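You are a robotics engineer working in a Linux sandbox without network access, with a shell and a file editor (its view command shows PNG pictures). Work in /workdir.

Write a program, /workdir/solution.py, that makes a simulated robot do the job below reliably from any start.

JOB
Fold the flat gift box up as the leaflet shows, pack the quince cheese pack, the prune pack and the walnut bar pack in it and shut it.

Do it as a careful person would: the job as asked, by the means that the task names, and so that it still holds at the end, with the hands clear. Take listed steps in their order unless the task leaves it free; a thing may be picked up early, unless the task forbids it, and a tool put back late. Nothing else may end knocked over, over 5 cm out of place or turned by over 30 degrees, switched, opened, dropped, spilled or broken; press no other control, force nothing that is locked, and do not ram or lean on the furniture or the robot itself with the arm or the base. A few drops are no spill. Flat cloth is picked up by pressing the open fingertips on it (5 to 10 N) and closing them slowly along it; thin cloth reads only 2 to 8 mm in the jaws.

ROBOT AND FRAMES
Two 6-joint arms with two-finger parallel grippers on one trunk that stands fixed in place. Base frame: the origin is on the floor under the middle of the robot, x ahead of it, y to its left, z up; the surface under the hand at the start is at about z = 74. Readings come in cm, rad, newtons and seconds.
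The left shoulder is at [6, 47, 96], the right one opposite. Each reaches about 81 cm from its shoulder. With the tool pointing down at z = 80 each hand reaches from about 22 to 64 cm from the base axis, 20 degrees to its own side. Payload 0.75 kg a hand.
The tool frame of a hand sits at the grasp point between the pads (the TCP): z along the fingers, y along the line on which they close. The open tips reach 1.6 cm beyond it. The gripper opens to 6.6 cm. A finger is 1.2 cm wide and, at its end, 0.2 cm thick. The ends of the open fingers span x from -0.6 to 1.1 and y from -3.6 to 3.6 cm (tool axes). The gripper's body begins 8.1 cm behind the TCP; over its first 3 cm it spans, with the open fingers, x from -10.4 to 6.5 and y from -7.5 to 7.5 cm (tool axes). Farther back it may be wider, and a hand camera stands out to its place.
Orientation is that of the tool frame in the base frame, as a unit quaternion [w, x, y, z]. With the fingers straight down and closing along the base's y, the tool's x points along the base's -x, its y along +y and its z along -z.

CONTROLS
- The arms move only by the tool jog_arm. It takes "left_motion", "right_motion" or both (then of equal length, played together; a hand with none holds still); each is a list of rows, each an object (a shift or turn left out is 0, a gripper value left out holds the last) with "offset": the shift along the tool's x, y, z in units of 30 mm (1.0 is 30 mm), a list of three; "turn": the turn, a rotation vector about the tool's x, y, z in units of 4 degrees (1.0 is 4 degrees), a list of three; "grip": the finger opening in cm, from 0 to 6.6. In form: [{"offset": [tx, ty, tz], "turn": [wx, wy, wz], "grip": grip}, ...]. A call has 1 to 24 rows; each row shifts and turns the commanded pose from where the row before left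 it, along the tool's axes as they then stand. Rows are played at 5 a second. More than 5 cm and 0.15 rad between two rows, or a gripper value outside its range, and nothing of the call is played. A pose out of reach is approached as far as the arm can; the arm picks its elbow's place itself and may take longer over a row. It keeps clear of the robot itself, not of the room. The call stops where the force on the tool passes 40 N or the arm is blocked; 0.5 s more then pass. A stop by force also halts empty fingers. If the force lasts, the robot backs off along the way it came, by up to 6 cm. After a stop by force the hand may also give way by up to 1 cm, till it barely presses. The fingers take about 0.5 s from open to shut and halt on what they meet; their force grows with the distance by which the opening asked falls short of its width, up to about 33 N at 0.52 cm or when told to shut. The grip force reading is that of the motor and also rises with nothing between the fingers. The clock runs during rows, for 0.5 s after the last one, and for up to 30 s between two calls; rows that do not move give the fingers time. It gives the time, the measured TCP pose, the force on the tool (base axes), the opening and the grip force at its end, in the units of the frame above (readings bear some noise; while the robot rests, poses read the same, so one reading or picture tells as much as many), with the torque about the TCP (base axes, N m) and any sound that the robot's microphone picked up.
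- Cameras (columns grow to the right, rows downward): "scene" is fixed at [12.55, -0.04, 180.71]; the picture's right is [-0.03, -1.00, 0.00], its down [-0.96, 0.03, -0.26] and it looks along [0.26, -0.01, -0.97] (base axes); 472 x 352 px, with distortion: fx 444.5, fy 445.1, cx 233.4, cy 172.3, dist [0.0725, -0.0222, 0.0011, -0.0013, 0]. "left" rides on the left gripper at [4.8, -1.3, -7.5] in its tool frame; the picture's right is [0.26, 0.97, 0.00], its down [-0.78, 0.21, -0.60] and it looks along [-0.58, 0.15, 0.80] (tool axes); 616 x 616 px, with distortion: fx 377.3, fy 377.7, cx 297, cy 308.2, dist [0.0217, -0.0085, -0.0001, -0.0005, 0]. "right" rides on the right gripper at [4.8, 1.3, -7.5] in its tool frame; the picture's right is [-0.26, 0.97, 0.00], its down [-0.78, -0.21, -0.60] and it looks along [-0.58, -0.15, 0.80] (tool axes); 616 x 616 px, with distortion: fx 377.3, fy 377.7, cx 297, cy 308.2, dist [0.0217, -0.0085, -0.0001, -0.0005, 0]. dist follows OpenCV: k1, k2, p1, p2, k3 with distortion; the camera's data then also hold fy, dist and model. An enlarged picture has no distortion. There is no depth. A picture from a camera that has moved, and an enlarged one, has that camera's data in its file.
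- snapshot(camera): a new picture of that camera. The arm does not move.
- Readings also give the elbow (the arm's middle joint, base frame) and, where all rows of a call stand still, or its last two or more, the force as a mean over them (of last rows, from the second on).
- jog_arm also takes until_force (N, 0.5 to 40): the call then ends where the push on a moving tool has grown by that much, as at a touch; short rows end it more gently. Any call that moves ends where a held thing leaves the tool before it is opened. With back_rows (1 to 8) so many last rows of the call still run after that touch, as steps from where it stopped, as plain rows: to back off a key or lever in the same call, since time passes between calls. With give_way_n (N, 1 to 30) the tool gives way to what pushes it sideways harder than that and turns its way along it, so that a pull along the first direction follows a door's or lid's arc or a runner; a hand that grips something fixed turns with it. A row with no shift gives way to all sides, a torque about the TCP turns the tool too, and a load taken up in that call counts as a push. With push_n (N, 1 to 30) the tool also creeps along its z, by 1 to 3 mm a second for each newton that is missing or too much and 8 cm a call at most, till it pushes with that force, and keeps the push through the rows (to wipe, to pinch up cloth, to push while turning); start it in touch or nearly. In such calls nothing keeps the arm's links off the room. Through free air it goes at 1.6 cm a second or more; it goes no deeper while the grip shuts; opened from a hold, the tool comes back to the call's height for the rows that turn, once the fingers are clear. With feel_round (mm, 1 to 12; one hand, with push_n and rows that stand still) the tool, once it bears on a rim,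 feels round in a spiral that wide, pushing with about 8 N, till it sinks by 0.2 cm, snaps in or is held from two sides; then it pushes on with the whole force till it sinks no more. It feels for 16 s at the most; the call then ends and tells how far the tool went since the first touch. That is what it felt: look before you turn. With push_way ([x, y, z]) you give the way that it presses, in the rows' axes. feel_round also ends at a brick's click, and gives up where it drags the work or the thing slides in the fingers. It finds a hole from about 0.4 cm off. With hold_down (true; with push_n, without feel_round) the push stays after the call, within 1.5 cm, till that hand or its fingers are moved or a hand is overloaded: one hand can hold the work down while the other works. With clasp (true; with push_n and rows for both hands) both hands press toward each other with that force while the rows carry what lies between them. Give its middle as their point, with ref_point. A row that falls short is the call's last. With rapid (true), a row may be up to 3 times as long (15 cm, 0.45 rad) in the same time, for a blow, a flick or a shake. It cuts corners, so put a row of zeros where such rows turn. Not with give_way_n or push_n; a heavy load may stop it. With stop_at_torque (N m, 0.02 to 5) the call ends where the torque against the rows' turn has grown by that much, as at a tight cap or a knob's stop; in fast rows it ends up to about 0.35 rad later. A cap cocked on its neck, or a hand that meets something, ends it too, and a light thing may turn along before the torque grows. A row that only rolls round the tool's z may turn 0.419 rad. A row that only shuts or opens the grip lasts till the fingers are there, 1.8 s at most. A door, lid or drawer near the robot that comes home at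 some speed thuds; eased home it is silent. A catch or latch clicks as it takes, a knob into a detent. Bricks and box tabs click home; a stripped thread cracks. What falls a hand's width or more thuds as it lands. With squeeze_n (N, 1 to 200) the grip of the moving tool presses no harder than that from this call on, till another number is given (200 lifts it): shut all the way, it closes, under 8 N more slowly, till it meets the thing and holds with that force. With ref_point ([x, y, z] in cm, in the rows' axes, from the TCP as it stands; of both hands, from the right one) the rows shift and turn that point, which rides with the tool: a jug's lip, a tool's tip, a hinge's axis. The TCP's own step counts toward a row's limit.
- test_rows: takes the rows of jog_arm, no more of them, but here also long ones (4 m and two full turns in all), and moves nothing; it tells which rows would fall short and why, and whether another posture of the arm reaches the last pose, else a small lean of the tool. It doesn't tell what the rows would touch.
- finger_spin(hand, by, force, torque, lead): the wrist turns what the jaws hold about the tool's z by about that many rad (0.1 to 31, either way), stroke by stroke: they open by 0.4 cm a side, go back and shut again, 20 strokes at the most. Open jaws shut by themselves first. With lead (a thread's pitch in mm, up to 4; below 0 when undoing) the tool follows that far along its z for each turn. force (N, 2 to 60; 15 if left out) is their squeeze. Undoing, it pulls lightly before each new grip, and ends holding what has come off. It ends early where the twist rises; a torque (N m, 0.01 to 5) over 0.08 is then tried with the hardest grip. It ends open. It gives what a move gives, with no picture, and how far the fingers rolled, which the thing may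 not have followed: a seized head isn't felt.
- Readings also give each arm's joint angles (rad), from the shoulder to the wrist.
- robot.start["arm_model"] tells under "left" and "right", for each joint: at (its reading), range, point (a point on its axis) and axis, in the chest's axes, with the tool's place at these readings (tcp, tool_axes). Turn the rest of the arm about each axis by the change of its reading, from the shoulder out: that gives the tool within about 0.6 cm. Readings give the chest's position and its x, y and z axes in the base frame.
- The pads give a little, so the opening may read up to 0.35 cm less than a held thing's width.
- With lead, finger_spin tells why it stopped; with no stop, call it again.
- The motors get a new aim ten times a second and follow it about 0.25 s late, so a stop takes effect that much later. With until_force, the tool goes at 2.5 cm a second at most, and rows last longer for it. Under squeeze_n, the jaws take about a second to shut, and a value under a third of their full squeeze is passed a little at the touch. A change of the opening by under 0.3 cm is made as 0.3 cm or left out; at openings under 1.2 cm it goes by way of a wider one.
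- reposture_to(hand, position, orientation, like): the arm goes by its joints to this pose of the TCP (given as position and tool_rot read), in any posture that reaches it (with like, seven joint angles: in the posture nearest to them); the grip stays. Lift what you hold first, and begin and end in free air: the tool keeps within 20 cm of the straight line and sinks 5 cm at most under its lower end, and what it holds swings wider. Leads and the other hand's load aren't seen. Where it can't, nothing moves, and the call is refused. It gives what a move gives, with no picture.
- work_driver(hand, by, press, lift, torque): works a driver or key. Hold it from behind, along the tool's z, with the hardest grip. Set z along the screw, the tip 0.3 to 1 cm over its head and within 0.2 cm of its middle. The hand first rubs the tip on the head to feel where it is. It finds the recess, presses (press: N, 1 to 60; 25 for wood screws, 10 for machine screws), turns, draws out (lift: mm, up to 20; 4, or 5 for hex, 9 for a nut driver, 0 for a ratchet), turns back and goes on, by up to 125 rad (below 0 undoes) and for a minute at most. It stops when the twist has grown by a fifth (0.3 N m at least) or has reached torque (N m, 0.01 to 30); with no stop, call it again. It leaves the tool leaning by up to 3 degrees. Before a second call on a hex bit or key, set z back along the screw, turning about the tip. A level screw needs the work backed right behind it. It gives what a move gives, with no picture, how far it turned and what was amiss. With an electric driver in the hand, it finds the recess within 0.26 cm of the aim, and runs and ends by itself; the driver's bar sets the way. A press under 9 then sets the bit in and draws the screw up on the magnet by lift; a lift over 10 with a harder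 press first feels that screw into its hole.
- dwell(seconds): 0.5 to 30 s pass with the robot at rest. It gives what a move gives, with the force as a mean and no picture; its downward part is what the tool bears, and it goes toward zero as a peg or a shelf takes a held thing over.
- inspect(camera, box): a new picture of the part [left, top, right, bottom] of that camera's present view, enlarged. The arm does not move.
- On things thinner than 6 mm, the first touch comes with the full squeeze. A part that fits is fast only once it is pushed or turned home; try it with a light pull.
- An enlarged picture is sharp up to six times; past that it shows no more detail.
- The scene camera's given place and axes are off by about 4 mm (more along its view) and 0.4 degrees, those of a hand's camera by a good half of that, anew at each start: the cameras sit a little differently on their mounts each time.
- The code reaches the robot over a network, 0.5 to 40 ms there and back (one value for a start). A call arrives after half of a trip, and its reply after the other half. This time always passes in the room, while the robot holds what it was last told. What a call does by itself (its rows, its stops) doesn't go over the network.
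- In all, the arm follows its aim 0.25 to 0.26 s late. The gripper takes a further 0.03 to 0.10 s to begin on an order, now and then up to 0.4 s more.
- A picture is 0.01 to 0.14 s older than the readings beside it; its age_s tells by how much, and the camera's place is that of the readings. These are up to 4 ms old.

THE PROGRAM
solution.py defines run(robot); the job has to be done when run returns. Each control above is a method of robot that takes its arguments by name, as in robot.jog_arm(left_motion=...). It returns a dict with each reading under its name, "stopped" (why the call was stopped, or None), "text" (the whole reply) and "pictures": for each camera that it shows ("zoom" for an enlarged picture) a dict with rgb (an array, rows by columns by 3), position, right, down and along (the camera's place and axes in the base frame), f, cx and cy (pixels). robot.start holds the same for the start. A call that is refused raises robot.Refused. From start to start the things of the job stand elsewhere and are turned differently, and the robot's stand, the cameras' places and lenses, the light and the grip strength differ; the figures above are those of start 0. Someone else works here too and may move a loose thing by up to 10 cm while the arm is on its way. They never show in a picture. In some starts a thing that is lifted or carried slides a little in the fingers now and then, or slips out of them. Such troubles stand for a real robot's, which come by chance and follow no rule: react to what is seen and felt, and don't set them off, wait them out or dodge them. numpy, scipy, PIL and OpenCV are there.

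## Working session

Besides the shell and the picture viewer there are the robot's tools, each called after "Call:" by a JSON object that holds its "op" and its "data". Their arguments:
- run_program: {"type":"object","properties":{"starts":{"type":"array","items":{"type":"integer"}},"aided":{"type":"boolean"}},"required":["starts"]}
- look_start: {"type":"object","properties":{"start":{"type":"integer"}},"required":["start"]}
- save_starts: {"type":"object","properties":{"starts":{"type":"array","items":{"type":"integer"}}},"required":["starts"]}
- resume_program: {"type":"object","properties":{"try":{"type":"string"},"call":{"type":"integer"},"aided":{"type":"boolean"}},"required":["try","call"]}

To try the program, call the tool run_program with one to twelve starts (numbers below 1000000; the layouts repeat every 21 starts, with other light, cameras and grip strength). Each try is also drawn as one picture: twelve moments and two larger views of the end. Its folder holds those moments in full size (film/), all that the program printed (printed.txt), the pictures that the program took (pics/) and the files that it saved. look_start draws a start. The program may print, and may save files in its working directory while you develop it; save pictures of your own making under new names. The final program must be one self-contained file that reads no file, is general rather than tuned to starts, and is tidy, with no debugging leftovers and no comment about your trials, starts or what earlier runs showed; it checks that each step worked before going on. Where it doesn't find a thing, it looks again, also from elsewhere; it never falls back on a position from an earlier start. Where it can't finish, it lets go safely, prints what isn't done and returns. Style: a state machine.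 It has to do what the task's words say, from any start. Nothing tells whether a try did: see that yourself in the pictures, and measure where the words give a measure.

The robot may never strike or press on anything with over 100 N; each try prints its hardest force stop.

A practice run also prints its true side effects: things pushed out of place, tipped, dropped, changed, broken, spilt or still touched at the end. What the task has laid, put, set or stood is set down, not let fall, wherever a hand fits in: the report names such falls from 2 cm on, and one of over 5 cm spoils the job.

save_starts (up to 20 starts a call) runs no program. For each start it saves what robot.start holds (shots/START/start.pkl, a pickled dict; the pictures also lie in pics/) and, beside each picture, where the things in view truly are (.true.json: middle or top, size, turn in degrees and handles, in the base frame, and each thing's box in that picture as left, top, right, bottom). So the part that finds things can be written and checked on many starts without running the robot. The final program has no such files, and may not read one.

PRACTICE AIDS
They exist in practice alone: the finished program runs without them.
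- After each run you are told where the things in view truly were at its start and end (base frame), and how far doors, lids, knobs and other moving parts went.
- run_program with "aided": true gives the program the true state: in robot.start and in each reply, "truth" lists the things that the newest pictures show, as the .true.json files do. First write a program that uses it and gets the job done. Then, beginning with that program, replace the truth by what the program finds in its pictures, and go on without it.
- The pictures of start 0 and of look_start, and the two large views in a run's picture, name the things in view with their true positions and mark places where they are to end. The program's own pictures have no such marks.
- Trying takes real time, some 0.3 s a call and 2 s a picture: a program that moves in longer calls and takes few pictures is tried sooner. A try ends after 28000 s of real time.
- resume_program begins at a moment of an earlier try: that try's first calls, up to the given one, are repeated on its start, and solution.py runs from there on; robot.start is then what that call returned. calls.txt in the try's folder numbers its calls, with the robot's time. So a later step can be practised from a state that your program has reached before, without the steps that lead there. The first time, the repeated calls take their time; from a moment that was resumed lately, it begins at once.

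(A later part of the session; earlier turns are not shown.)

```bash
cd /workdir/dev; cat see.py; cat mk; cat e1.py; cat s prs ends
```

```text
# ---------------------------------------------------------------- fitting the box to pictures

SHADOW = math.log(200)


class View:
    """A picture with its camera's place (p, R), which the estimate keeps up to date, and balls that screen parts of it."""

    def __init__(self, pic, cam, q=None, hand_pose=None):
        self.pic, self.cam, self.q, self.hand_pose = pic, cam, q, hand_pose
        self.p = self.given_p = np.array(pic['position'], float)
        self.R = self.given_R = Rotation.from_matrix(np.column_stack([pic['right'], pic['down'], pic['along']])).as_matrix()
        self.focal, self.centre = np.array([pic['f'], pic.get('fy', pic['f'])]), np.array([pic['cx'], pic['cy']])
        self.h, self.w = pic['rgb'].shape[:2]
        self.screens = np.zeros((0, 4))
        self.balance(0.0)

    def balance(self, cast):
        """Takes a colour cast out of the picture; card is then warm, and the table is cold."""
        self.rgb = (self.pic['rgb'].astype(np.float32) + 6) * np.exp([-cast / 2, 0, cast / 2]).astype(np.float32)
        rgb = cv2.GaussianBlur(self.rgb, (0, 0), 0.8)
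        self.warm, self.light = np.log(rgb[..., 0] / rgb[..., 2]), np.log(rgb[..., 0] + rgb[..., 1])

    def project(self, P):
        C = (np.atleast_2d(P) - self.p) @ self.R
        x, y = C[:, :2].T / np.maximum(C[:, 2], 0.5)
        if 'dist' in self.pic:
            k1, k2, p1, p2, k3 = self.pic['dist']
            r2 = np.minimum(x * x + y * y, 2.0)
            k = 1 + r2 * (k1 + r2 * (k2 + r2 * k3))
            x, y = x * k + 2 * p1 * x * y + p2 * (r2 + 2 * x * x), y * k + p1 * (r2 + 2 * y * y) + 2 * p2 * x * y
        return np.column_stack([x, y]) * self.focal + self.centre

    def within(self, u, margin):
        """Which picture points lie farther than a margin inside the picture."""
        return (u > margin).all(-1) & (u < np.array([self.w, self.h]) - 1 - margin).all(-1)

    def on_plane(self, u, z):
        """Where the rays through these picture points meet a level plane."""
        plain = ((u - self.centre) / self.focal)[:, None, :]
        xy = cv2.undistortPoints(np.ascontiguousarray(plain), np.eye(3), np.array(self.pic.get('dist', np.zeros(5)), float))[:, 0]
        rays = np.column_stack([xy, np.ones(len(xy))]) @ self.R.T
        return self.p + rays * (z - self.p[2]) / rays[:, 2:]

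    def flattened(self, P, z):
        """The points of a level plane that these points hide."""
        return self.p + (P - self.p) * (z - self.p[2]) / (P[:, 2:] - self.p[2])

    def screened(self, P):
        d, c = P - self.p, self.screens[:, :3] - self.p
        far = np.linalg.norm(d, axis=1)[:, None]
        along = d / far @ c.T
        t = np.clip(along, 0, far)
        return ((c * c).sum(1) - 2 * t * along + t * t < self.screens[:, 3] ** 2).any(1)


def sample(image, u):
    u = u.astype(np.float32)
    return cv2.remap(image, u[..., 0], u[..., 1], cv2.INTER_LINEAR, borderMode=cv2.BORDER_REPLICATE)


def ray_hits(Rs, ts, eye, P):
    """For each panel, the fraction of the way from eye to P at which the ray passes through it (inf if it doesn't)."""
    hits = np.full((len(Rs), len(P)), np.inf)
    for j, outline in enumerate(OUTLINES):
        o, d = (eye - ts[j]) @ Rs[j], (P - eye) @ Rs[j]
        s = -o[2] / np.where(np.abs(d[:, 2]) < 1e-9, 1e-9, d[:, 2])
        through = (s > 0) & inside(outline, o[0] + s * d[:, 0], o[1] + s * d[:, 1])
        hits[j, through] = s[through]
    return hits


def visible_rim(box, view):
    """The rim points in sight: panel, place in the blank, picture point, picture normal, and whether card lies behind."""
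    (k, points, normals, neighbour), (Rs, ts), eye = RIM, box.frames(), view.p
    out, face = np.einsum('nij,nj->ni', Rs[k, :, :2], normals), Rs[k, :, 2]
    P, along = np.einsum('nij,nj->ni', Rs[k, :, :2], points) + ts[k], np.cross(face, out)
    aside = np.cross(along, P - eye)
    aside *= (np.sign((aside * out).sum(1)) / np.linalg.norm(aside, axis=1))[:, None]
    local = np.column_stack([points, np.sign((aside * face).sum(1)) * CARD / 2])
    P = P + face * local[:, 2:]

    u = view.project(P)
    n = (view.project(P + along * 0.05) - u)[:, ::-1] * [1, -1]
    n *= (np.sign((n * (view.project(P + aside * 0.05) - u)).sum(1)) / (np.linalg.norm(n, axis=1) + 1e-9))[:, None]

    hits = ray_hits(Rs, ts, eye, P + aside * 0.1)
    hits[k, np.arange(len(k))] = np.inf
    to_card = (hits.min(0) - 1) * np.linalg.norm(P - eye, axis=1)
    backed = np.isfinite([ray_hits(Rs, ts, eye, P + aside * d) for d in (0.2, 0.6)]).any((0, 1))
    bent = np.abs((face * Rs[neighbour, :, 2]).sum(1)) < 0.8
    ok = ((P - eye) @ view.R[:, 2] > 3) & view.within(u, 4) & ~view.screened(P) & (to_card >= -0.25)
    ok &= (neighbour < 0) | (bent & (~backed | (neighbour > k)))
    ok &= ~(backed & (np.abs(to_card) < 0.5) & (neighbour < 0) & (np.abs(face[:, 2]) > 0.95))
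    return k[ok], local[ok], u[ok], n[ok], backed[ok]


def find_edges(view, u, n, backed, reach):
    """Seeks the card's edge along each normal; gives offsets and weights.

    Where card lies behind, the edge is a step in shade. Elsewhere it is a drop in warmth, which is the smaller where the
    table lies in shadow and is lit by the card; in hard light it is a drop into the dark.
    """
    s = np.arange(-reach - 3, reach + 4, 1.0)
    line = u[:, None, :] + n[:, None, :] * s[None, :, None]
    warm, light, s = sample(view.warm, line), sample(view.light, line), s[3:-3]
    before, after = warm[:, :-6], warm[:, 6:]
    glow, step = warm * np.exp(light), np.abs(light[:, 2:-4] - light[:, 4:-2])
    fade = (glow[:, 2:-4] - glow[:, 4:-2]) / np.exp(np.maximum(light[:, :-6], light[:, 6:]))
    drop = np.sqrt(np.maximum(warm[:, 2:-4] - warm[:, 4:-2], 0) * np.maximum(fade, 0))
    into_dark = (before > 0.1) & (light[:, :-6] - light[:, 6:] > 1.1)
    drop = np.where(into_dark, np.maximum(drop, fade), drop)
    on_table = into_dark | (before > 0.1) & (after < -0.1) & (before - after > 0.45)
    on_table |= (before > 0.3) & (after < 0.22) & (before - after > 0.27) & (light[:, 6:] < SHADOW)
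    on_card = (before > 0.25) & (after > 0.25) & (step > 0.04)
    slope = np.where(backed[:, None], step, drop)
    score = np.where(backed[:, None], np.minimum(step, 0.3) * on_card, drop * on_table)
    score = score * np.exp(-0.5 * (s / (0.8 * reach + 1)) ** 2) * view.within(line[:, 3:-3], 2)
    score[:, 1:-1] *= (slope[:, 1:-1] >= slope[:, :-2]) & (slope[:, 1:-1] >= slope[:, 2:])
    score[:, [0, -1]] = 0
    rows, i = np.arange(len(u)), np.clip(score.argmax(1), 1, score.shape[1] - 2)
    a, b, c = slope[rows, i - 1], slope[rows, i], slope[rows, i + 1]
    offset = s[i] + np.clip(0.5 * (a - c) / np.minimum(a - 2 * b + c, -1e-6), -0.5, 0.5)
    return offset, (score[rows, i] > 0) * np.where(backed, 0.4, 1.0)


# The unknowns: the box's place and folds, the scene camera's error, and for each arm the errors of its joints' readings,
# of its camera's mount, and what is left over at the posture of its last look.
UNKNOWNS = 59
PLACE, ANGLES, SCENE = slice(0, 3), slice(3, 17), slice(17, 23)
OFFSET = {'left': slice(23, 29), 'right': slice(41, 47)}
MOUNT = {'left': slice(29, 35), 'right': slice(47, 53)}
LOCAL = {'left': slice(35, 41), 'right': slice(53, 59)}
LOCAL_SD = np.repeat([0.08, 0.003], 3)


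def panels_beyond(ranges):
    """The panels that move with the folds to be sought; a key of the ranges may name several folds that stand alike."""
    return [k for names in ranges for name in names.split() for k in BEYOND[name]]


class Estimate:
    """What is known of the unknowns: their mean x and their covariance C."""

    def __init__(self):
        sd = np.zeros(UNKNOWNS)
        sd[PLACE], sd[ANGLES], sd[SCENE] = (3, 3, 0.1), 0.2, (0.4, 0.4, 0.6, 0.007, 0.007, 0.007)
        for h in OFFSET:
            sd[OFFSET[h]] = 0.012, 0.006, 0.008, 0.055, 0.03, 0.06
            sd[MOUNT[h]], sd[LOCAL[h]] = np.repeat([0.2, 0.004], 3), LOCAL_SD
        self.x, self.C, self.tilt, self.seen_at = np.zeros(UNKNOWNS), np.diag(sd ** 2), 0.0, {}

    def box(self, x=None):
        x = self.x if x is None else x
        return Box(*x[PLACE], dict(zip(HINGES, x[ANGLES]), tilt=self.tilt))

    @staticmethod
    def index(name):
        return ANGLES.start + HINGES.index(name)

    def reset(self, i, value, sd):
        self.C[i, :] = self.C[:, i] = 0
        self.x[i], self.C[i, i] = value, sd ** 2

    def expect(self, sd, **angles):
        for name, angle in angles.items():
            self.reset(self.index(name), angle, sd)

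    def loosen(self, cm, degrees):
        """Allows for the box having slid by about this much."""
        self.C[PLACE, PLACE] += np.diag([cm, cm, math.radians(degrees)]) ** 2

    @staticmethod
    def camera(view, x):
        """Where the camera of a view truly is."""
        if view.cam == 'scene':
            return view.given_p + x[SCENE][:3], rotv(x[SCENE][3:]) @ view.given_R
        local, mount, (read_p, read_R) = x[LOCAL[view.cam]], x[MOUNT[view.cam]], view.hand_pose
        p, R = fk(view.cam, view.q + x[OFFSET[view.cam]])
        p, R = p + local[:3], rotv(local[3:]) @ R
        return p + R @ (read_R.T @ (view.given_p - read_p) + mount[:3]), R @ rotv(mount[3:]) @ read_R.T @ view.given_R

    def admit(self, view):
        """Places a view's camera; an arm's local error is forgotten as far as its posture has changed."""
        if view.cam != 'scene':
            moved = (view.q - self.seen_at.get(view.cam, np.inf)) / [0.3, 0.3, 0.5, 0.7, 0.7, 1.0]
            kept, local = math.exp(-np.sum(moved ** 2)), LOCAL[view.cam]
            self.seen_at[view.cam] = view.q
            self.x[local] *= kept
            self.C[local, :] *= kept
            self.C[:, local] *= kept
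            self.C[local, local] += np.diag(LOCAL_SD ** 2) * (1.01 - kept ** 2)
        view.p, view.R = self.camera(view, self.x)
        return view

    def slopes(self, view, x, box, k, P, n):
        """How far each rim point P of panel k moves along its picture normal n for each unknown."""
        u, (Rs, ts) = view.project(P), box.frames()
        g = np.column_stack([((view.project(P + 0.01 * e) - u) * n).sum(1) / 0.01 for e in np.eye(3)])
        J = np.zeros((len(P), UNKNOWNS))
        J[:, PLACE] = np.column_stack([g[:, :2], np.cross(P - box.p, g)[:, 2]])
        for name, R, t in zip(HINGES, Rs[1:], ts[1:]):
            (_, point, axis, _), moved = PANELS[name], np.isin(k, BEYOND[name])
            J[moved, self.index(name)] = np.cross(P[moved] - R @ [*point, 0] - t, g[moved]) @ (R @ [*axis, 0]) * math.pi / 180
        by_camera, h = -np.column_stack([g, np.cross(P - view.p, g)]), view.cam
        for i in np.r_[SCENE] if h == 'scene' else np.r_[OFFSET[h], MOUNT[h], LOCAL[h]]:
            p, R = self.camera(view, x + 1e-4 * (np.arange(UNKNOWNS) == i))
            J[:, i] = by_camera @ np.r_[p - view.p, logR(R @ view.R.T)] / 1e-4
        return J

    def scan(self, views, x, ranges):
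        """The angles of folds, within their ranges, at which most of the rim beyond them lies on edges."""
        beyond = panels_beyond(ranges)

        def score(angles):
            box, total = self.box(x).bent(angles), 0.0
            for view in views:
                k, _, u, n, backed = visible_rim(box, view)
                m = np.isin(k, beyond)
                if m.any():
                    offset, weight = find_edges(view, u[m], n[m], backed[m], 7)
                    total += (weight * np.exp(-(offset / 4.5) ** 2) - 0.15 * (1 - 0.6 * backed[m])).sum()
            return total

        steps = [np.arange(low, high + 1, 3.0 * len(ranges)) for low, high in ranges.values()]
        trials = ({name: a for names, a in zip(ranges, angles) for name in names.split()} for angles in itertools.product(*steps))
        return max(trials, key=score)

    def matches(self, views, x, reach, skip):
        """For each view, the rim points in sight with the edges found for them."""
        box = self.box(x)
        for view in views:
            view.p, view.R = self.camera(view, x)
            rim = visible_rim(box, view)
            k, local, u, n, backed = (column[~np.isin(rim[0], skip)] for column in rim)
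            if len(k):
                pixels = max(3, reach // 2 if view.cam == 'scene' and 'dist' in view.pic else reach)
                offset, weight = find_edges(view, u, n, backed, pixels)
                yield view, k, local, u + n * offset[:, None], n, weight * (~backed | (reach <= 12)), backed, pixels

    def fit(self, views, reaches, x=None, skip=()):
        """Fits the unknowns to the card's edges; gives mean, covariance, and the share and number of rim points that match."""
        x, prior = (self.x if x is None else x).copy(), np.linalg.inv(self.C)
        for reach in reaches:
            found = list(self.matches(views, x, reach, skip))
            for strictness in (2, 4, 6):
                box, H, pull, good, total = self.box(x), prior.copy(), prior @ (self.x - x), 0, 0
                Rs, ts = box.frames()
                for view, k, local, target, n, weight, backed, pixels in found:
                    view.p, view.R = self.camera(view, x)
                    P = np.einsum('nij,nj->ni', Rs[k], local) + ts[k]
                    miss, J = ((view.project(P) - target) * n).sum(1), self.slopes(view, x, box, k, P, n)
                    trust = weight / (1 + (miss / max(1.0, pixels / strictness)) ** 2) ** 2 / (3 * max(1, pixels / 6)) ** 2
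                    H += J.T @ (J * trust[:, None])
                    pull -= J.T @ (trust * miss)
                    good += (weight * (np.abs(miss) < 1.5)).sum()
                    total += (1 - 0.6 * backed).sum()
                x += np.linalg.solve(H, pull)
        for view in views:
            view.p, view.R = self.camera(view, x)
        C = np.linalg.inv(H)
        return x, (C + C.T) / 2, good / max(total, 1), good


# ---------------------------------------------------------------- finding things on a map of the table

CELL, MAP_LOW, MAP_SHAPE = 0.5, np.array([5.0, -70.0]), (160, 290)
LEAFLET, LEAFLET_LEAN = (42.0, 33.0), 0.33
FAIR_FIT, CLEAR_FIT = 0.7, 0.81


def map_points(z):
    """The cells of the map as points at this height; rows run along x, columns along y."""
    i, j = np.indices(MAP_SHAPE)
    return np.column_stack([MAP_LOW[0] + CELL * i.ravel(), MAP_LOW[1] + CELL * j.ravel(), np.full(i.size, z)])


def map_view(view, z):
    """The picture's warmth on the map, and which cells are in sight."""
    P = map_points(z)
    u = view.project(P)
    seen = view.within(u, 1) & ~view.screened(P) & ((P - view.p) @ view.R[:, 2] > 3)
    return sample(view.warm, u.reshape(*MAP_SHAPE, 2)), seen.reshape(MAP_SHAPE)


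def colour_casts(view):
    """How much warmer than usual the blue table looks: one value, or none if too little of it shows."""
    warm, seen = map_view(view, TABLE)
    x, y, _ = map_points(TABLE).T.reshape(3, *MAP_SHAPE)
    table = warm[seen & (warm < 0.03) & (x > 28) & (x < 58) & (np.abs(y) < 44)]
    return [float(np.percentile(table, 40)) + 0.28] if len(table) > 400 else []


def find_table(view):
    """The cells of the map that lie on the table, and the x of its near edge."""
    warm, seen = map_view(view, TABLE)
    blue = cv2.morphologyEx(((warm < -0.16) & seen).astype(np.uint8), cv2.MORPH_OPEN, np.ones((3, 3), np.uint8))
    top = cv2.fillConvexPoly(np.zeros_like(blue), cv2.convexHull(cv2.findNonZero(blue)), 1) > 0
    first = blue.argmax(0)[blue.any(0)]
    return top, MAP_LOW[0] + CELL * np.percentile(first, 20)


def find_box(view, box, turns):
    """The place (x, y, yaw) at which the box's outline best parts card from table, and how well it does, up to 1."""
    warm, seen = map_view(view, box.p[2])
    half, kernel, best = 84, np.ones((7, 7), np.uint8), (-1e9, None)
    card = np.pad((((warm > 0.18) * 1.0 - (warm < -0.1)) * seen).astype(np.float32), half)
    for yaw in box.yaw + np.radians(turns):
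        shape = np.zeros((2 * half + 1,) * 2, np.uint8)
        for outline in Box(*box.p[:2], yaw, box.angles).outlines():
            cells = (view.flattened(outline, box.p[2]) - box.p)[:, 1::-1] / CELL + half
            cv2.fillPoly(shape, [np.round(cells * 16).astype(np.int32)], 1, shift=4)
        weights = 0.15 * shape + (shape - cv2.erode(shape, kernel)) - (cv2.dilate(shape, kernel) - shape).astype(float)
        score = cv2.matchTemplate(card, weights.astype(np.float32), cv2.TM_CCORR) / np.abs(weights).sum()
        cell = np.unravel_index(score.argmax(), score.shape)
        best = max(best, (score[cell], (*(MAP_LOW + CELL * np.array(cell)), yaw)))
    return best[::-1]


def stray_card(view, box, table):
    """The area of the table, in square centimetres, that card hides just beyond the outline of a shut box."""
    def shadow(margin):
        corners = box.p + (CUBE * (np.array(SHUT_SIZE) + [2 * margin, 2 * margin, margin])) @ box.R.T
        cells = (view.flattened(corners, box.p[2])[:, :2] - MAP_LOW)[:, ::-1] / CELL
        hull = cv2.convexHull(np.round(cells * 16).astype(np.int32))
        return cv2.fillConvexPoly(np.zeros(MAP_SHAPE, np.uint8), hull, 1, shift=4) > 0

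    warm, seen = map_view(view, box.p[2])
    return ((warm > 0.3) & seen & table & shadow(5.0) & ~shadow(0.7)).sum() * CELL ** 2


def find_leaflet(view):
    """The ends of the leaflet's foot, the right one first, and how well its pale margin stands out, up to 1."""
    logs, half = np.log(cv2.GaussianBlur(view.rgb, (0, 0), 0.6)), LEAFLET[0] / 2
    rim = np.array([(u, 0, 0, 1) for u in np.linspace(1 - half, half - 1, 24)]
                   + [(s * half, v, -s, 0) for s in (1, -1) for v in np.linspace(1.5, 16, 8)])

    def colours(places, inset):
        (x, y, yaw), (u, v) = places.T[:, :, None], (rim[:, :2] + rim[:, 2:] * inset).T
        back, height = v * math.sin(LEAFLET_LEAN), TABLE + v * math.cos(LEAFLET_LEAN)
        P = np.broadcast_arrays(x + back * np.cos(yaw) - u * np.sin(yaw), y + back * np.sin(yaw) + u * np.cos(yaw), height)
        return sample(logs, view.project(np.stack(P, -1).reshape(-1, 3)).reshape(len(places), -1, 2))

    def scores(places, inset):
        paper, beyond = colours(places, inset), colours(places, -inset)
        pale = np.abs(paper[..., 0] - paper[..., 2] - 0.08) < 0.24
        step = np.minimum(paper[..., 0] - beyond[..., 0], 2.5 * (paper[..., 2] - beyond[..., 2]) + 0.1)
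        return (np.clip(step / 0.4, 0, 1) * pale).mean(1)

    grid = np.array(list(itertools.product(np.arange(40, 78, 1.2), np.arange(-24, 37, 2.0), np.radians(range(-36, 37, 4)))))
    near = np.array(list(itertools.product(np.arange(-2, 2.1, 0.4), np.arange(-3, 3.1, 0.6), np.radians(range(-4, 5)))))
    near = near + grid[scores(grid, 1.5).argmax()]
    fine = scores(near, 0.9) + scores(near, 1.5)
    x, y, yaw = near[fine.argmax()]
    return [np.array([x - s * half * math.sin(yaw), y + s * half * math.cos(yaw)]) for s in (-1, 1)], fine.max() / 2


def pack_tint(name, rgb):
    """1 or more where a pixel has the pack's colour, 0 or less on the table, the lit card and the labels."""
    r, g, b = np.moveaxis(np.log(cv2.GaussianBlur(rgb, (0, 0), 0.6)), -1, 0)
    warm, green = r - b, g - (r + b) / 2
    return {'quince': np.minimum((warm - 0.62) / 0.35, np.where(green > -0.06, np.inf, 0)).astype(np.float32),
            'prune': -green / 0.28 * (warm < 0.3),
            'walnut': (green - 0.22 * np.maximum(warm, 0)) / 0.24}[name]


def rough_place(name, tint):
    """The place (x, y, yaw) on a map of its tint at which a pack stands out best; None if it stands out nowhere."""
    cells = np.column_stack([*(np.indices((33, 33)).reshape(2, -1) - 16) * CELL, np.zeros(33 * 33)])
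    padded, best = np.pad(tint, 16).astype(np.float32), (0.12, None)
    for yaw in np.radians(range(0, 180, 12)):
        core, body, near, far = (Pack(name, 0, 0, yaw, 0).covers(cells, margin) for margin in (-1.1, 0.1, 1.0, 2.5))
        ring, around = body & ~core, far & ~near
        weights = (ring / ring.sum() - 1.5 * around / around.sum()).reshape(33, 33)
        score = cv2.matchTemplate(padded, weights.astype(np.float32), cv2.TM_CCORR)
        if score.max() > best[0]:
            best = score.max(), (*(MAP_LOW + CELL * np.array(np.unravel_index(score.argmax(), score.shape))), yaw)
    return best[1]


def fit_pack(view, rough, size, points):
    """The pack of this size whose outline fits round these points of a level plane, and the share of it that fits."""
    ways = np.array([[*polar(a), 0] for a in range(0, 360, 12)])

    def misses(v):
        outline = view.flattened(Pack(rough.name, *v[:3], rough.p[2], size).corners(), points[0, 2])
        return np.r_[(points @ ways.T).max(0) - (outline @ ways.T).max(0) - v[3], 2 * (v[3] + 0.1)]

    fit = least_squares(misses, [*rough.p[:2], rough.yaw, -0.1], loss='cauchy', f_scale=0.15)
    return Pack(rough.name, *fit.x[:3], rough.p[2], size), np.mean(np.abs(fit.fun) < 0.3)


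def find_outline(view, name, tint, floor_at, allowed):
    """The pack, lying flat or on its side, whose outline best fits its colour, and how well, up to 1."""
    P = map_points(TABLE + 1.8)
    u = view.project(P)
    mapped = sample(np.maximum(tint, 0), u.reshape(*MAP_SHAPE, 2)) * (view.within(u, 1) & allowed(P)).reshape(MAP_SHAPE)
    strongest = np.sort(mapped, None)[-int(5 / CELL ** 2)]
    place = rough_place(name, np.minimum(mapped / max(1, strongest), 1))
    tinted = tint > max(0.45, 0.7 * strongest - 0.4)
    if place is None or not tinted.any():
        return None, 0.0
    rough = Pack(name, *place, floor_at(place[:2]))
    points = view.on_plane(np.argwhere(tinted)[:, ::-1], rough.p[2] + 1.5)
    count, labels = cv2.connectedComponents(tinted.astype(np.uint8))
    sizes = np.bincount(labels[tinted][rough.covers(points, 0.5)], minlength=count)
    points = points[(sizes[labels[tinted]] > 0.1 * sizes.max()) & rough.covers(points, 3.0)]
    if len(points) < 10:
        return None, 0.0
    flat, flat_share = fit_pack(view, rough, rough.size, points)
    upright, upright_share = fit_pack(view, rough, rough.size[[0, 2, 1]], points)
    return (upright, upright_share - 0.15) if upright_share - 0.15 > flat_share else (flat, flat_share)


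def gaps(mask):
    """The rims of the sizeable holes in a mask, as picture points."""
    rims, tree = cv2.findContours(mask.astype(np.uint8), cv2.RETR_CCOMP, cv2.CHAIN_APPROX_NONE)
    return [rim[:, 0] for i, rim in enumerate(rims) if tree[0, i, 3] >= 0 and cv2.contourArea(rim) > 100]


def find_label(view, name, tint, floor_at, allowed):
    """The flat pack whose label best fits a gap in its colour, and how well, up to 1; shadows don't disturb this."""
    (*top, height), best = PACKS[name], (None, 0.0)
    for rim in (rim for level in (0.45, 0.25, -0.4) for rim in gaps(tint > level)):
        floor = floor_at(view.on_plane(rim, TABLE + height).mean(0)[:2])
        points = view.on_plane(rim, floor + height).astype(np.float32)
        middle, sides, degrees = cv2.minAreaRect(points[:, :2].copy())
        filled = cv2.contourArea(points[:, :2].copy()) / max(sides[0] * sides[1], 1e-3)
        fit = filled - 0.5 * np.abs(np.sort(sides)[::-1] - np.multiply(LABEL_SHARE, top)).max()
        if fit > best[1] and allowed(points).all():
            best = Pack(name, *middle, math.radians(degrees + 90 * (sides[1] > sides[0])), floor), fit
    return best


def find_pack(view, name, floor_at, allowed):
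    """A pack in the allowed part of the table, by its label or else by its outline, and how well it fits, up to 1."""
    tint = pack_tint(name, view.rgb)
    labelled = find_label(view, name, tint, floor_at, allowed)
    if labelled[1] > CLEAR_FIT:
        return labelled
    return max(labelled, find_outline(view, name, tint, floor_at, allowed), key=lambda found: found[1])
#!/usr/bin/env python3
import sys,glob,base64,pickle,py_compile,os
os.chdir('/workdir/dev'); a=sys.argv[1:]
src='\n\n'.join(open(f).read() for f in ['base.py','kin.py','model.py','see.py','plan.py','arms.py','job.py','task.py','dbg.py']+[x for x in a if x.endswith('.py')])
rest=[x for x in a if not x.endswith('.py')]
if rest:
    f=sorted(glob.glob(f'/workdir/runs/{rest[0].zfill(3)}*/ck_{rest[1]}.pkl'))[-1]; raw=open(f,'rb').read()
    src+=f'\nRESUME=({rest[1]!r},{base64.b64encode(raw)!r})\n'; print('resume',f.split('/')[-2],'call',pickle.loads(raw)['n'])
src+='''
_run=run
def run(robot):
    import traceback
    try: _run(robot)
    except Exception: log(traceback.format_exc()[-700:])
'''
open('../solution.py','w').write(src); py_compile.compile('../solution.py',doraise=True)
def run(robot):
    b = Dbg(robot)
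    b.work(re.sub(r'\d+$', '', b.resumed) if b.resumed else 'orient')
    log('END', b.angs(True), 'real=%d' % (time.time() - T0))
#!/usr/bin/env python3
# s [run] : compact summary of all starts of a run
import sys,glob,re
pre=sys.argv[1] if len(sys.argv)>1 else sorted(glob.glob('/workdir/runs/*'))[-1].split('/')[-1][:3]
for d in sorted(glob.glob(f'/workdir/runs/{pre}*')):
    try: L=open(d+'/log.txt').read().split('\n')
    except OSError: print(d,'no log'); continue
    out=[]; last=None; wrong={}
    for i,l in enumerate(L):
        if l.startswith('=='):
            s=l.split()
            if s[1]!=last: out.append(f'{s[1]}{s[2][2:]}')
            last=s[1]
        elif l.startswith('SETBACK'): out.append('\n  !! '+l[8:130]+'\n    ')
        elif l.startswith('   place'): out.append('>')
        elif 'Error' in l or l.startswith('  File'): out.append('\n'+l)
        elif l.startswith('END'): out.append('\n  '+l)
        elif 'SOUND' in l and 'click' not in l: out.append('['+l.strip()[6:60]+']')
        elif 'SOUND' in l: out.append('click')
        m=re.search(r'WRONG \{(.*?)\}',l)
        if m and '?' not in m[1]:
            for w in m[1].split(', '):
                n,v=w.split(': '); a,b=map(float,v.split('/'))
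                if abs(a-b)>9 and abs(a-b-wrong.get(n,0))>5: out.append(f'({n} {v})')
                wrong[n]=a-b
    print(d.split('/')[-1],' '.join(out))
#!/usr/bin/env python3
import sys,glob,re
for d in sorted(sum((glob.glob(f'/workdir/runs/{p}_*') for p in sys.argv[1:]),[])):
    L=open(d+'/log.txt').read(); 
    for blk in L.split('== ')[1:]:
        if not blk.startswith('sides'): continue
        dn=re.search(r'down l:\[(.*?)\] e=\[(.*?)\] F=\[(.*?)\]',blk)
        if not dn: continue
        ch=re.findall(r'choose left \S+ (\(.*?\))',blk)[-1].replace(' ','')
        i=re.search(r'\] in l:\[.*?\] e=\[(.*?)\] F=\[(.*?)\].*r:\[.*?\] e=\[(.*?)\] F=\[(.*?)\]',blk); u=re.search(r'\] up l:\[.*?\] e=\[(.*?)\]',blk)
        ds=re.findall(r'look \S+ \S+ \S+ d=\[(.*?)\]',blk); pre=re.findall(r'look \S+ \S+ \S+ d=\[(.*?)\]',blk[:dn.start()])[-1]
        post=re.search(r'look .* d=\[(.*?)\].*?(\{.*\})?',blk[dn.end():]); side='near' if dn[1].startswith('-') else 'far'
        ang=re.search(r"'%s': (\d+)"%side,blk[dn.end():])
        res='STOP' if 'STOP' in blk else 'SLIP' if 'slipped' in blk else 'ok'
        sh=[round(float(a)-float(b),1) for a,b in zip(post[1].split(','),pre.split(','))] if post else ''
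        print(side,res,d[-2:],ch,'at',pre,'dn',dn[2].split(',')[2],dn[3].split(',')[2],'in',i and f'{i[1]} F{i[2]} r {i[3]} F{i[4]}','up',u and u[1],'->',ang and ang[1],str(sh).replace(' ',''))
#!/usr/bin/env python3
import sys,glob,cv2,numpy as np
ims=[]
for d in sorted(glob.glob(f'/workdir/runs/{sys.argv[1]}_*')):
    z=sorted(glob.glob(d+'/pics/*_zoom.png'),key=lambda f:int(f.split('/')[-1].split('_')[0]))[-1]
    im=cv2.resize(cv2.imread(z),(320,240),interpolation=cv2.INTER_AREA); cv2.putText(im,d.split('/')[-1],(3,14),0,.5,(0,255,255),1); ims.append(im)
while len(ims)%4: ims.append(ims[0]*0)
cv2.imwrite('/tmp/a.png',np.vstack([np.hstack(ims[i:i+4]) for i in range(0,len(ims),4)]))
```

```bash
cd /workdir/dev; cat e5.py; cat dbg.py; cat off.py; ls /workdir/runs | tail -14
```

```text
class Exp(Dbg):
    def ears(self): return 'finished'
def run(robot):
    b = Exp(robot)
    b.work()
    log('END', b.angs(True), 'real=%d' % (time.time() - T0))
def f1(v, n=1): return np.round(np.asarray(v, float), n).tolist()
def log(*a):
    with open('log.txt', 'a') as f: print(*a, file=f)
SHORT = {'left side': 'near', 'right side': 'far', 'left front ear': 'near_fe', 'right front ear': 'far_fe', 'left back ear': 'near_be', 'right back ear': 'far_be', 'front wall': 'front', 'wall top': 'top', 'inner wall': 'inner', 'back wall': 'back', 'lid': 'lid', 'left lid wing': 'near_wing', 'right lid wing': 'far_wing', 'lid flap': 'flap'}
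import pickle, base64, time
T0 = time.time()
class Dbg(Task):
    def __init__(self, robot):
        self.truth = {}; self.n = 0; self.lines = []
        if 'RESUME' in globals():
            self.robot = robot
            d = pickle.loads(base64.b64decode(RESUME[1]))
            class R: start = d['last']; Refused = robot.Refused
            Task.__init__(self, R); self.robot = robot
            self.est.__dict__.update(d.pop('est')); self.room.__dict__.update(d.pop('room'))
            for h, a in d.pop('aim').items(): self.aim[h].__dict__.update(a)
            w = d.pop('whole'); self.whole = View(dict(w, rgb=np.zeros(w['shape'], np.uint8)), 'scene'); self.holding = {h: Aim(**{k: v for k, v in a.items() if k != 'folds'}) for h, a in d.pop('holding').items()}
            for n, k in d.pop('packs', {}).items(): self.packs[n] = Pack(n, 0, 0, 0, 0); self.packs[n].__dict__.update(k)
            self.__dict__.update(d); self.resumed = RESUME[0]
        else:
            Task.__init__(self, robot); self.resumed = None
        self.note(robot.start, 'start', {})
    def note(self, r, control, args):
        with open('trace.pkl', 'ab') as f: pickle.dump((self.n, dict(self.sent), {k: v for k, v in r.items() if k != 'pictures'}, {h: (a.p, a.R, a.force) for h, a in self.aim.items()}, control, self.est.x.copy()), f)
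        for x in r.get('truth') or []: self.truth[x['name'].replace('flat gift box ', '')] = dict(x, seen=self.n)
        odd = [l for l in r['text'].split('\n') if l and l.split(':')[0] not in r and 'times; it has' not in l]
        if odd: log('  ODD', self.n, odd)
        if r.get('stopped'): log('  STOP', self.n, r['stopped'][:150])
        for key in r:
            if 'sound' in key or 'heard' in key: log('  SOUND', self.n, r[key])
        if control in ('snapshot', 'inspect'):
            cam = args['camera']; pic = r['pictures'][cam if control == 'snapshot' else 'zoom']
            with open(f'pic{self.n}.pkl', 'wb') as f: pickle.dump(dict(pic, rgb=cv2.imencode('.png', pic['rgb'])[1], cam=cam + ('' if control == 'snapshot' else '_zoom'), est=dict(self.est.__dict__)), f)
    def call(self, control, **args):
        r = Task.call(self, control, **args); self.n += 1; self.note(r, control, args); return r
    def save(self, name, quiet=False):
        d = {k: v for k, v in self.__dict__.items() if k not in ('robot', 'last', 'est', 'aim', 'room', 'resumed', 'whole', 'holding', 'packs')}
        d['packs'] = {n: k.__dict__ for n, k in self.packs.items()}
        d['whole'] = dict(self.whole.pic, rgb=None, shape=self.whole.pic['rgb'].shape); d['holding'] = {h: a.__dict__ for h, a in self.holding.items()}
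        d.update(est=self.est.__dict__, room=self.room.__dict__, aim={h: a.__dict__ for h, a in self.aim.items()}, last={k: v for k, v in self.last.items() if k != 'pictures'})
        with open(f'ck_{name}.pkl', 'wb') as f: pickle.dump(d, f)
        if not quiet: log('CK', name, self.n, 't=%d' % self.last['clock'])
    def mark(self, state):
        log(f'== {state} n={self.n} t={self.last["clock"]:.0f} real={time.time()-T0:.0f}')
        if self.whole is not None and not self.tries: self.save(f'{state}{self.n}', True)
    def true_angles(self): return {SHORT[k]: v['now'] for k, v in self.truth.items() if 'now' in v}
    def fine(self, names=('front', 'top', 'inner')):
        T = self.true_angles(); return '/'.join(str(T.get(n)) for n in names)
    def angs(self, every=False):
        now = {SHORT[k] + ('' if v['seen'] == self.n else '?'): round(v['now']) for k, v in sorted(self.truth.items()) if 'now' in v}
        old = getattr(self, 'shown', {}); self.shown = {k.strip('?'): v for k, v in now.items()}
        return ' '.join(f'{k}={v}' for k, v in now.items() if (every and v) or old.get(k.strip('?'), 0) != v)
    def boxs(self):
        v = self.truth.get('flat gift box')
        if v is None: return ''
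        s = f"box={v['centre'][0]},{v['centre'][1]},{v['yaw']:.0f}" + (f" tilt {v['tilt']}" if v['tilt'] else '') + ('' if v['seen'] == self.n else '?')
        old = getattr(self, 'shownbox', ''); self.shownbox = s
        return '' if s == old else s
    def show(self, tag='', hs=''):
        s = f'[{self.n}] {tag}'; B = self.est.box()
        for h in ([hs] if hs in HANDS else HANDS if hs else []):
            p, R = self.pose(h); a = self.aim[h]
            s += f' {h[0]}:{f1((p+R@a.at-B.p+[0,0,.15])@B.R,1)} e={f1(self.miss(h)@B.R,1)} F={[round(v) for v in self.last[h+"_force"]]} g={self.opening(h)}'
        log(s.replace(', ', ','), self.angs(), self.boxs())
    def seen(self, tag, share, good):
        E = self.est; T = self.true_angles(); v = self.truth.get('flat gift box')
        bad = {n: f'{a:.0f}/{T[n]:.0f}' for n, a in E.box().angles.items() if n in T and abs(a - T[n]) > 3}
        d = f1(np.r_[E.x[:2] - v['centre'][:2], math.degrees(E.x[2]) - v['yaw']]) if v else f1(np.r_[E.x[:2], math.degrees(E.x[2])])
        log(f'[{self.n}] look {tag} {share:.2f} {good:.0f} d={d}'.replace(', ', ','), ('WRONG ' + str(bad).replace("'", '')) if bad else '', self.angs() if T else {n: round(a) for n, a in E.box().angles.items() if abs(a) > 2}, self.boxs())
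        if CHEAT:
            for n in bad: E.expect(2, **{n: T[n]})
    def seen_pack(self, name, view, pack, share):
        t = [v for k, v in self.truth.items() if k.startswith(name)]
        if pack is None: return log(f'[{self.n}] pack {name} {view.cam[0]} NONE')
        d = np.r_[pack.p[:2], math.degrees(pack.yaw)]
        if t: d -= [*t[0]['centre'][:2], t[0]['yaw']]; d[2] = (d[2] + 90) % 180 - 90
        B = self.est.box(); v = self.truth.get('flat gift box'); more = ''
        if t and v and pack.p[2] > TABLE: more = f"true in box {f1((np.array(t[0]['centre']) - v['centre']) @ Rz(math.radians(v['yaw'])))} {(t[0]['yaw'] - v['yaw']) % 180:.0f} tilt {t[0]['tilt']}"
        log(f'[{self.n}] pack {name} {view.cam[0]} {share:.2f} d={f1(d)} {"SIDE" if pack.size[2] > 3 else ""} {more}'.replace(', ', ','))
CHEAT = False
import sys,json,pickle,glob,os
for _f in ('base','kin','model','see','plan','arms','job','task','dbg'): exec(open(f'/workdir/dev/{_f}.py').read())
def load(f):
    d=json.load(open(f.replace('.png','.json')))
    for k in ('position','right','down','along','dist'):
        if k in d: d[k]=np.array(d[k],float)
    d['rgb']=cv2.imread(f)[...,::-1].copy(); return d
def sheet(ims,cols,path='/tmp/a.png',size=None):
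    if size: ims=[cv2.resize(i,size,interpolation=cv2.INTER_AREA) for i in ims]
    ims=list(ims)
    while len(ims)%cols: ims.append(ims[0]*0)
    cv2.imwrite(path,np.vstack([np.hstack(ims[i:i+cols]) for i in range(0,len(ims),cols)])[...,::-1])
def rundir(n): return '/workdir/runs/'+n
def trace(n):
    out=[]
    with open(rundir(n)+'/trace.pkl','rb') as f:
        while True:
            try: t=pickle.load(f)
            except EOFError: return out
            if out and 'left_position' not in t[2]: t[2].update({k:v for k,v in out[-1][2].items() if k not in t[2]})
            out.append(t)
def picn(n,run):
    d=pickle.load(open(rundir(run)+f'/pic{n}.pkl','rb')); d['rgb']=cv2.imdecode(d['rgb'],-1); return d
def casts_of(run,T):
    casts={c:[] for c in ('scene','left','right')}
    for n,t in enumerate(T):
        if t[4] in ('snapshot','inspect') and min(map(len,casts.values()))<3:
            v,E=view_of(run,n,T)
            if len(casts[v.cam])<3: casts[v.cam]+=colour_casts(v)
    return {c:float(np.median(x or [0])) for c,x in casts.items()}
def view_of(run,n,T,casts=None):
    p=picn(n,run); h=p['cam'].split('_')[0]; r=T[n][2]
    E=Estimate(); E.__dict__.update(copy.deepcopy(p['est']))
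    q={g:ik(g,np.array(r[g+'_position']),from_quaternion(r[g+'_tool_rot']),np.delete(r[g+'_joint angles'],2)) for g in HANDS}
    v=View(p,h) if h=='scene' else View(p,h,q[h],(np.array(r[h+'_position']),from_quaternion(r[h+'_tool_rot'])))
    class R: start=r
    A=Arms(R); A.est=E
    v.screens=np.vstack([A.balls(g)[:FINGERS] if g==h else silhouette(g,A.posture(g),A.opening(g)) for g in HANDS])+[0,0,0,.2]
    E.admit(v)
    if casts: v.balance(casts[h])
    return v,E
def overlay(v,E,x=None,scale=1.5):
    x=E.x if x is None else x; v.p,v.R=E.camera(v,x)
    k,local,u,n,backed=visible_rim(E.box(x),v); off,w=find_edges(v,u,n,backed,3)
    im=cv2.resize(v.pic['rgb'],None,fx=scale,fy=scale)
    for p,o,ww,b in zip(u,off,w,backed): cv2.circle(im,tuple(np.round((p+.5)*scale-.5).astype(int)),1 if b else 2,(0,255,0) if ww and abs(o)<1.5 else (255,0,0) if not b else (255,0,255),-1)
    return im
061_start73
061_start74
062_start71
062_start75
062_start76
062_start77
062_start78
062_start79
062_start80
062_start81
062_start82
062_start83
062_start84
062_start85
```

```bash
cd /workdir/dev; ./mk e5.py
```

```text
(no output)
```

Call:
{"op": "run_program", "data": {"starts": [79], "aided": true}}

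```text
start 79: the program ran to its end; ended at 536 s after 285 calls; force stops 1, the hardest at 40 N; side effects: none; picture: runs/063_start79/film.png
truly, at the start (base frame, cm): flat gift box middle [50.8, 21.3, 74.1], turned -9.0 degrees; quince cheese pack middle [40.8, -30.9, 75.1], turned -174.0 degrees; flat gift box inside top [50.8, 21.5, 74.3], turned -9.0 degrees; prune pack middle [41.0, -13.5, 75.1], turned 131.0 degrees; walnut bar pack middle [57.1, -10.8, 75.0], turned 104.0 degrees; flat gift box left front ear middle [37.9, 11.5, 74.1], turned to -0.0 degrees (shut 90.0, open 0.0); flat gift box left side middle [39.7, 23.1, 74.1], turned to 0.0 degrees (shut 90.0, open 0.0); flat gift box front wall middle [48.9, 9.7, 74.1], turned to -0.0 degrees (shut 90.0, open 0.0); flat gift box wall top middle [48.5, 6.9, 74.1], turned to -0.0 degrees (shut 90.0, open 0.0); flat gift box inner wall middle [48.0, 4.1, 74.1], turned to 0.0 degrees (shut 90.0, open 0.0); flat gift box left back ear middle [41.5, 34.6, 74.1], turned to 0.0 degrees (shut 90.0, open 0.0); flat gift box back wall middle [52.6, 32.9, 74.1], turned to -0.0 degrees (shut 90.0, open 0.0); flat gift box right front ear middle [60.0, 8.0, 74.1], turned to -0.0 degrees (shut 90.0, open 0.0); flat gift box right side middle [61.9, 19.6, 74.1], turned to 0.0 degrees (shut 90.0, open 0.0); flat gift box right back ear middle [63.7, 31.1, 74.1], turned to 0.0 degrees (shut 90.0, open 0.0); flat gift box left lid wing middle [44.3, 45.9, 74.1], turned to 0.0 degrees (shut 90.0, open 0.0)
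truly, at the end (base frame, cm): flat gift box middle [40.2, 4.5, 74.2], turned 5.0 degrees; quince cheese pack middle [40.8, -30.9, 75.1], turned -174.0 degrees; flat gift box inside top [40.2, 4.7, 74.3], turned 5.0 degrees; prune pack middle [50.3, -26.9, 75.1], turned -180.0 degrees; walnut bar pack middle [54.6, -36.9, 75.0], turned 104.0 degrees; flat gift box inner wall middle [41.7, -12.9, 74.2], turned to -0.0 degrees (shut 90.0, open 0.0); flat gift box lid flap middle [37.4, 38.1, 74.2], turned to 0.3 degrees (shut 90.0, open 0.0); flat gift box left lid wing middle [28.1, 26.9, 74.2], turned to 0.3 degrees (shut 90.0, open 0.0); flat gift box left front ear middle [30.1, -8.1, 74.2], turned to 0.2 degrees (shut 90.0, open 0.0); flat gift box wall top middle [41.5, -10.0, 74.2], turned to 0.0 degrees (shut 90.0, open 0.0); flat gift box front wall middle [41.2, -7.1, 74.2], turned to 0.0 degrees (shut 90.0, open 0.0); flat gift box lid middle [38.3, 27.4, 74.1], turned to 0.0 degrees (shut 90.0, open 0.0)
truly, parts that move: flat gift box left front ear turns from 90 (shut) to 0 (open) degrees: -0 at the start, -0 to 0.2 on the way, 0.2 at the end; flat gift box left side turns from 90 (shut) to 0 (open) degrees: 0 at the start, 0 to 1.3 on the way, 1.1 at the end; flat gift box front wall turns from 90 (shut) to 0 (open) degrees: -0 at the start, -0.1 to 0.5 on the way, 0 at the end; flat gift box wall top turns from 90 (shut) to 0 (open) degrees: -0 at the start, -0.3 to 0.1 on the way, 0 at the end; flat gift box inner wall turns from 90 (shut) to 0 (open) degrees: 0 at the start, 0 to 0.4 on the way, -0 at the end; flat gift box left back ear turns from 90 (shut) to 0 (open) degrees: 0 at the start, 0 to 0.1 on the way, 0.1 at the end; flat gift box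 back wall turns from 90 (shut) to 0 (open) degrees: -0 at the start, -0.1 to 0.2 on the way, -0 at the end; flat gift box right front ear turns from 90 (shut) to 0 (open) degrees: -0 at the start, -0 to 0.6 on the way, 0.6 at the end
Not done: the step "sides" and all after it, since the fingertip has slipped off the edge.
```

```bash
cd /workdir/dev; ./prs 063; awk '/== sides/{c++} c>=1 && c<=3' ../runs/063_start79/log.txt | cut -c1-230 | head -70; grep room ../runs/063_start79/log.txt
```

```text
near SLIP 79 (-3,10,-1) at -0.6,0.0,-0.2 dn -0.7 6 in -0.2,0.3,-0.0 F-21,12,12 r -0.2,0.0,0.0 F6,1,27 up 2.6,1.4,-0.8 -> None [0.1,0.0,-0.5]
near SLIP 79 (-3,10,-1) at -0.7,0.1,-0.7 dn -0.7 10 in -0.5,0.4,-0.0 F-24,17,12 r -0.2,-0.1,0.0 F4,0,22 up 2.5,1.3,-0.6 -> None [0.1,0.0,0.0]
near STOP 79 (-6,10,-1) at -0.7,0.1,-0.7 dn -0.7 7 in -0.8,0.5,-0.0 F-28,22,15 r -0.2,-0.0,0.0 F1,-1,21 up None -> None [0.1,0.0,0.4]
near SLIP 79 (-6,10,-1) at -0.8,0.2,-0.2 dn -0.8 9 in -0.4,0.3,0.1 F-25,17,13 r -0.2,0.0,0.0 F5,2,22 up 3.0,1.6,-1.0 -> None [0.1,0.0,0.2]
near SLIP 79 (-3,10,-1) at -0.8,0.2,0.0 dn -0.7 7 in -0.4,0.3,0.0 F-25,14,14 r -0.3,-0.0,0.0 F7,2,25 up 2.5,1.4,-0.8 -> None [0.1,-0.1,-0.4]
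near SLIP 79 (-6,10,-1) at -0.7,0.2,-0.1 dn -0.7 7 in -0.5,0.4,-0.0 F-26,19,14 r -0.1,-0.1,-0.0 F8,3,23 up 3.2,1.6,-0.8 -> None [0.1,0.0,-0.4]
near SLIP 79 (-3,10,-1) at -1.0,0.2,0.3 dn -0.7 6 in -0.2,0.3,-0.0 F-23,13,11 r -0.3,-0.0,0.0 F6,1,24 up 2.5,1.4,-0.9 -> None 
== sides n=57 t=94 real=140
   choose left -2.8 (-6, 10, 1)
   place [39.0, 4.0, 0.09] 1.3
[59] look r 0.96 142 d=[-0.4,-0.3,-0.2]   
[61] bear 7 sent 1 idle 6 r:[-3.3,-13.9,0.9] e=[-0.3,0.1,0.2] F=[-9,-9,8] g=4.96  box=50.8,21.4,-9
[62] bear 7 sent 4 idle 6 r:[-3.2,-13.8,0.9] e=[-0.2,0.2,0.2] F=[1,0,10] g=4.96  box=50.8,21.5,-9
[63] bear 7 sent 7 idle 6 r:[-3.2,-13.8,0.9] e=[-0.2,0.2,0.1] F=[-2,-2,13] g=4.96  
[65] look l 1.00 38 d=[-0.5,-0.4,-0.2]   
[67] bear 7 sent 1 idle 4 l:[-0.3,22.1,0.4] e=[-0.3,0.2,-0.1] F=[-6,0,6] g=5.0  
[68] bear 7 sent 5 idle 4 l:[-0.3,22.1,0.3] e=[-0.3,0.2,-0.1] F=[0,-1,11] g=5.0  
[69] wiped l:[-14.4,2.0,0.4] e=[-0.5,-0.6,-0.1] F=[7,-2,0] g=5.0 r:[-8.0,-33.2,0.8] e=[-0.0,-0.2,0.1] F=[6,8,10] g=4.93  box=41.0,5.7,3
[70] dragged l:[-14.2,2.1,0.4] e=[-0.3,-0.5,-0.0] F=[-7,2,5] g=5.0 r:[-8.0,-33.2,0.8] e=[-0.0,-0.2,0.1] F=[-2,-1,16] g=4.93  box=41.0,5.6,3
[75] look s 0.95 385 d=[-0.4,-0.1,-0.4]   box=41.0,5.7,3
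   choose left 0.1 (-6, 10, -1)
[77] look r 0.81 55 d=[-0.4,-0.2,-0.4]   
[79] bear 7 sent 1 idle 3 r:[-0.2,-14.0,0.5] e=[-0.2,-0.0,0.0] F=[1,1,6] g=4.96  
[80] bear 7 sent 4 idle 3 r:[-0.1,-14.0,0.5] e=[-0.1,-0.0,-0.0] F=[0,2,11] g=4.96  
[82] look l 1.00 39 d=[-0.4,-0.1,-0.4]   
[84] bear 7 sent 1 idle 4 l:[-0.1,22.2,0.4] e=[-0.2,0.1,-0.1] F=[-1,2,10] g=4.96  
[85] wiped l:[-3.1,20.2,0.4] e=[-0.6,-0.4,-0.0] F=[8,-3,-3] g=5.0 r:[-1.5,-16.1,0.4] e=[-0.5,-0.6,-0.0] F=[6,10,6] g=4.96  box=39.5,3.8,4
[86] dragged l:[-2.9,20.3,0.4] e=[-0.5,-0.4,-0.1] F=[-6,1,3] g=5.0 r:[-1.4,-16.0,0.4] e=[-0.4,-0.5,-0.1] F=[-10,-9,21] g=4.96  box=39.6,3.9,4
[91] look s 0.75 305 d=[-0.4,-0.0,-0.0]   box=39.8,4.1,4
   choose left 1.2 (-3, 10, -1)
[93] look r 0.73 92 d=[-0.5,-0.0,-0.1]   
[95] bear 22 sent 8 idle 6 r:[3.8,-5.1,0.8] e=[-0.2,-0.1,0.1] F=[-12,-12,23] g=4.96  
[96] bear 22 sent 12 idle 6 r:[3.8,-5.1,0.8] e=[-0.2,-0.1,0.1] F=[-1,-4,25] g=4.96  
[97] bear 22 sent 14 idle 6 r:[3.8,-5.1,0.8] e=[-0.2,-0.1,0.1] F=[-8,-9,30] g=5.0  
[100] look l 0.86 79 d=[-0.6,-0.0,-0.2]   box=39.8,4.2,4
[102] look l 0.90 76 d=[-0.6,0.0,-0.2]   
[103] down l:[-14.4,-2.5,-0.6] e=[-0.0,0.5,-0.7] F=[-2,2,6] g=6.6  
[105] in l:[-13.9,-2.7,-0.6] e=[-0.2,0.3,-0.0] F=[-21,12,12] g=6.6 r:[4.0,-5.1,0.8] e=[-0.2,0.0,0.0] F=[6,1,27] g=4.93  
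[106] up l:[-8.6,-1.6,3.0] e=[2.6,1.4,-0.8] F=[-1,1,-5] g=6.6 near=1 box=40.1,4.1,4
SETBACK sides 106 the fingertip has slipped off the edge
[115] look s 0.77 312 d=[-0.5,0.0,-0.7]   box=40.1,4.3,4
== sides n=115 t=206 real=345
   choose left 1.0 (-3, 10, -1)
[117] look r 0.76 95 d=[-0.5,0.0,-0.7]   
[119] bear 22 sent 8 idle 4 r:[3.8,-5.2,0.8] e=[-0.2,-0.2,0.1] F=[-8,-8,21] g=4.96  
[120] bear 22 sent 12 idle 4 r:[3.8,-5.2,0.8] e=[-0.2,-0.2,0.1] F=[-3,-5,25] g=4.96  
[123] look l 0.91 83 d=[-0.7,0.0,-0.7]   box=40.2,4.3,4
[125] look l 0.97 81 d=[-0.7,0.1,-0.7]   
[126] down l:[-14.5,-2.3,-0.6] e=[-0.1,0.7,-0.7] F=[-1,-1,10] g=6.6  
[128] in l:[-14.2,-2.6,-0.7] e=[-0.5,0.4,-0.0] F=[-24,17,12] g=6.6 r:[3.9,-5.2,0.8] e=[-0.2,-0.1,0.0] F=[4,0,22] g=4.9  box=40.1,4.3,4
[129] up l:[-8.7,-1.7,3.2] e=[2.5,1.3,-0.6] F=[0,-2,-5] g=6.6  
SETBACK sides 129 the fingertip has slipped off the edge
[138] look s 0.79 318 d=[-0.6,0.1,-0.7] WRONG {near: 11/1}  box=40.3,4.6,4
== sides n=138 t=249 real=422
   choose left 0.9 (-6, 10, -1)
[140] look r 0.70 96 d=[-0.6,0.1,-0.7] WRONG {near: 11/1}  
[142] bear 22 sent 8 idle 4 r:[3.8,-8.1,0.8] e=[-0.2,-0.1,0.1] F=[-10,-10,23] g=4.96  box=40.3,4.7,4
[143] bear 22 sent 11 idle 4 r:[3.8,-8.1,0.8] e=[-0.2,-0.1,0.1] F=[-5,-6,26] g=4.96  
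[146] look l 0.76 64 d=[-0.7,0.0,-0.7] WRONG {near: 9/1}  
[148] look l 0.78 57 d=[-0.7,0.1,-0.7] WRONG {near: 9/1}  
[149] down l:[-14.6,-5.5,-0.6] e=[-0.1,0.5,-0.7] F=[-2,3,7] g=6.6  
[151] in l:[-14.5,-5.5,-0.6] e=[-0.8,0.5,-0.0] F=[-28,22,15] g=6.6 r:[3.9,-8.1,0.8] e=[-0.2,-0.0,0.0] F=[1,-1,21] g=4.93  
  STOP 152 stopped in row 2 (left hand): the force on the tool passed its limit at 40 N (the readings are from after the stop); the commanded pose is now the mea
SETBACK sides 152 stopped in row 2 (left hand): the force on the tool passed its limit at 40 N (the readings are from after the stop); the commanded pose is now the measured one
[161] look s 0.80 323 d=[-0.6,0.1,-0.3] WRONG {near: 17/1, near_fe: -6/0, near_be: -6/0}  box=40.4,4.7,4
   room {'left': (18, 45, 110), 'right': (30, -40, 102)} [[69.0, -12.0], [73.0, 29.0]] 1.0 27.5
```

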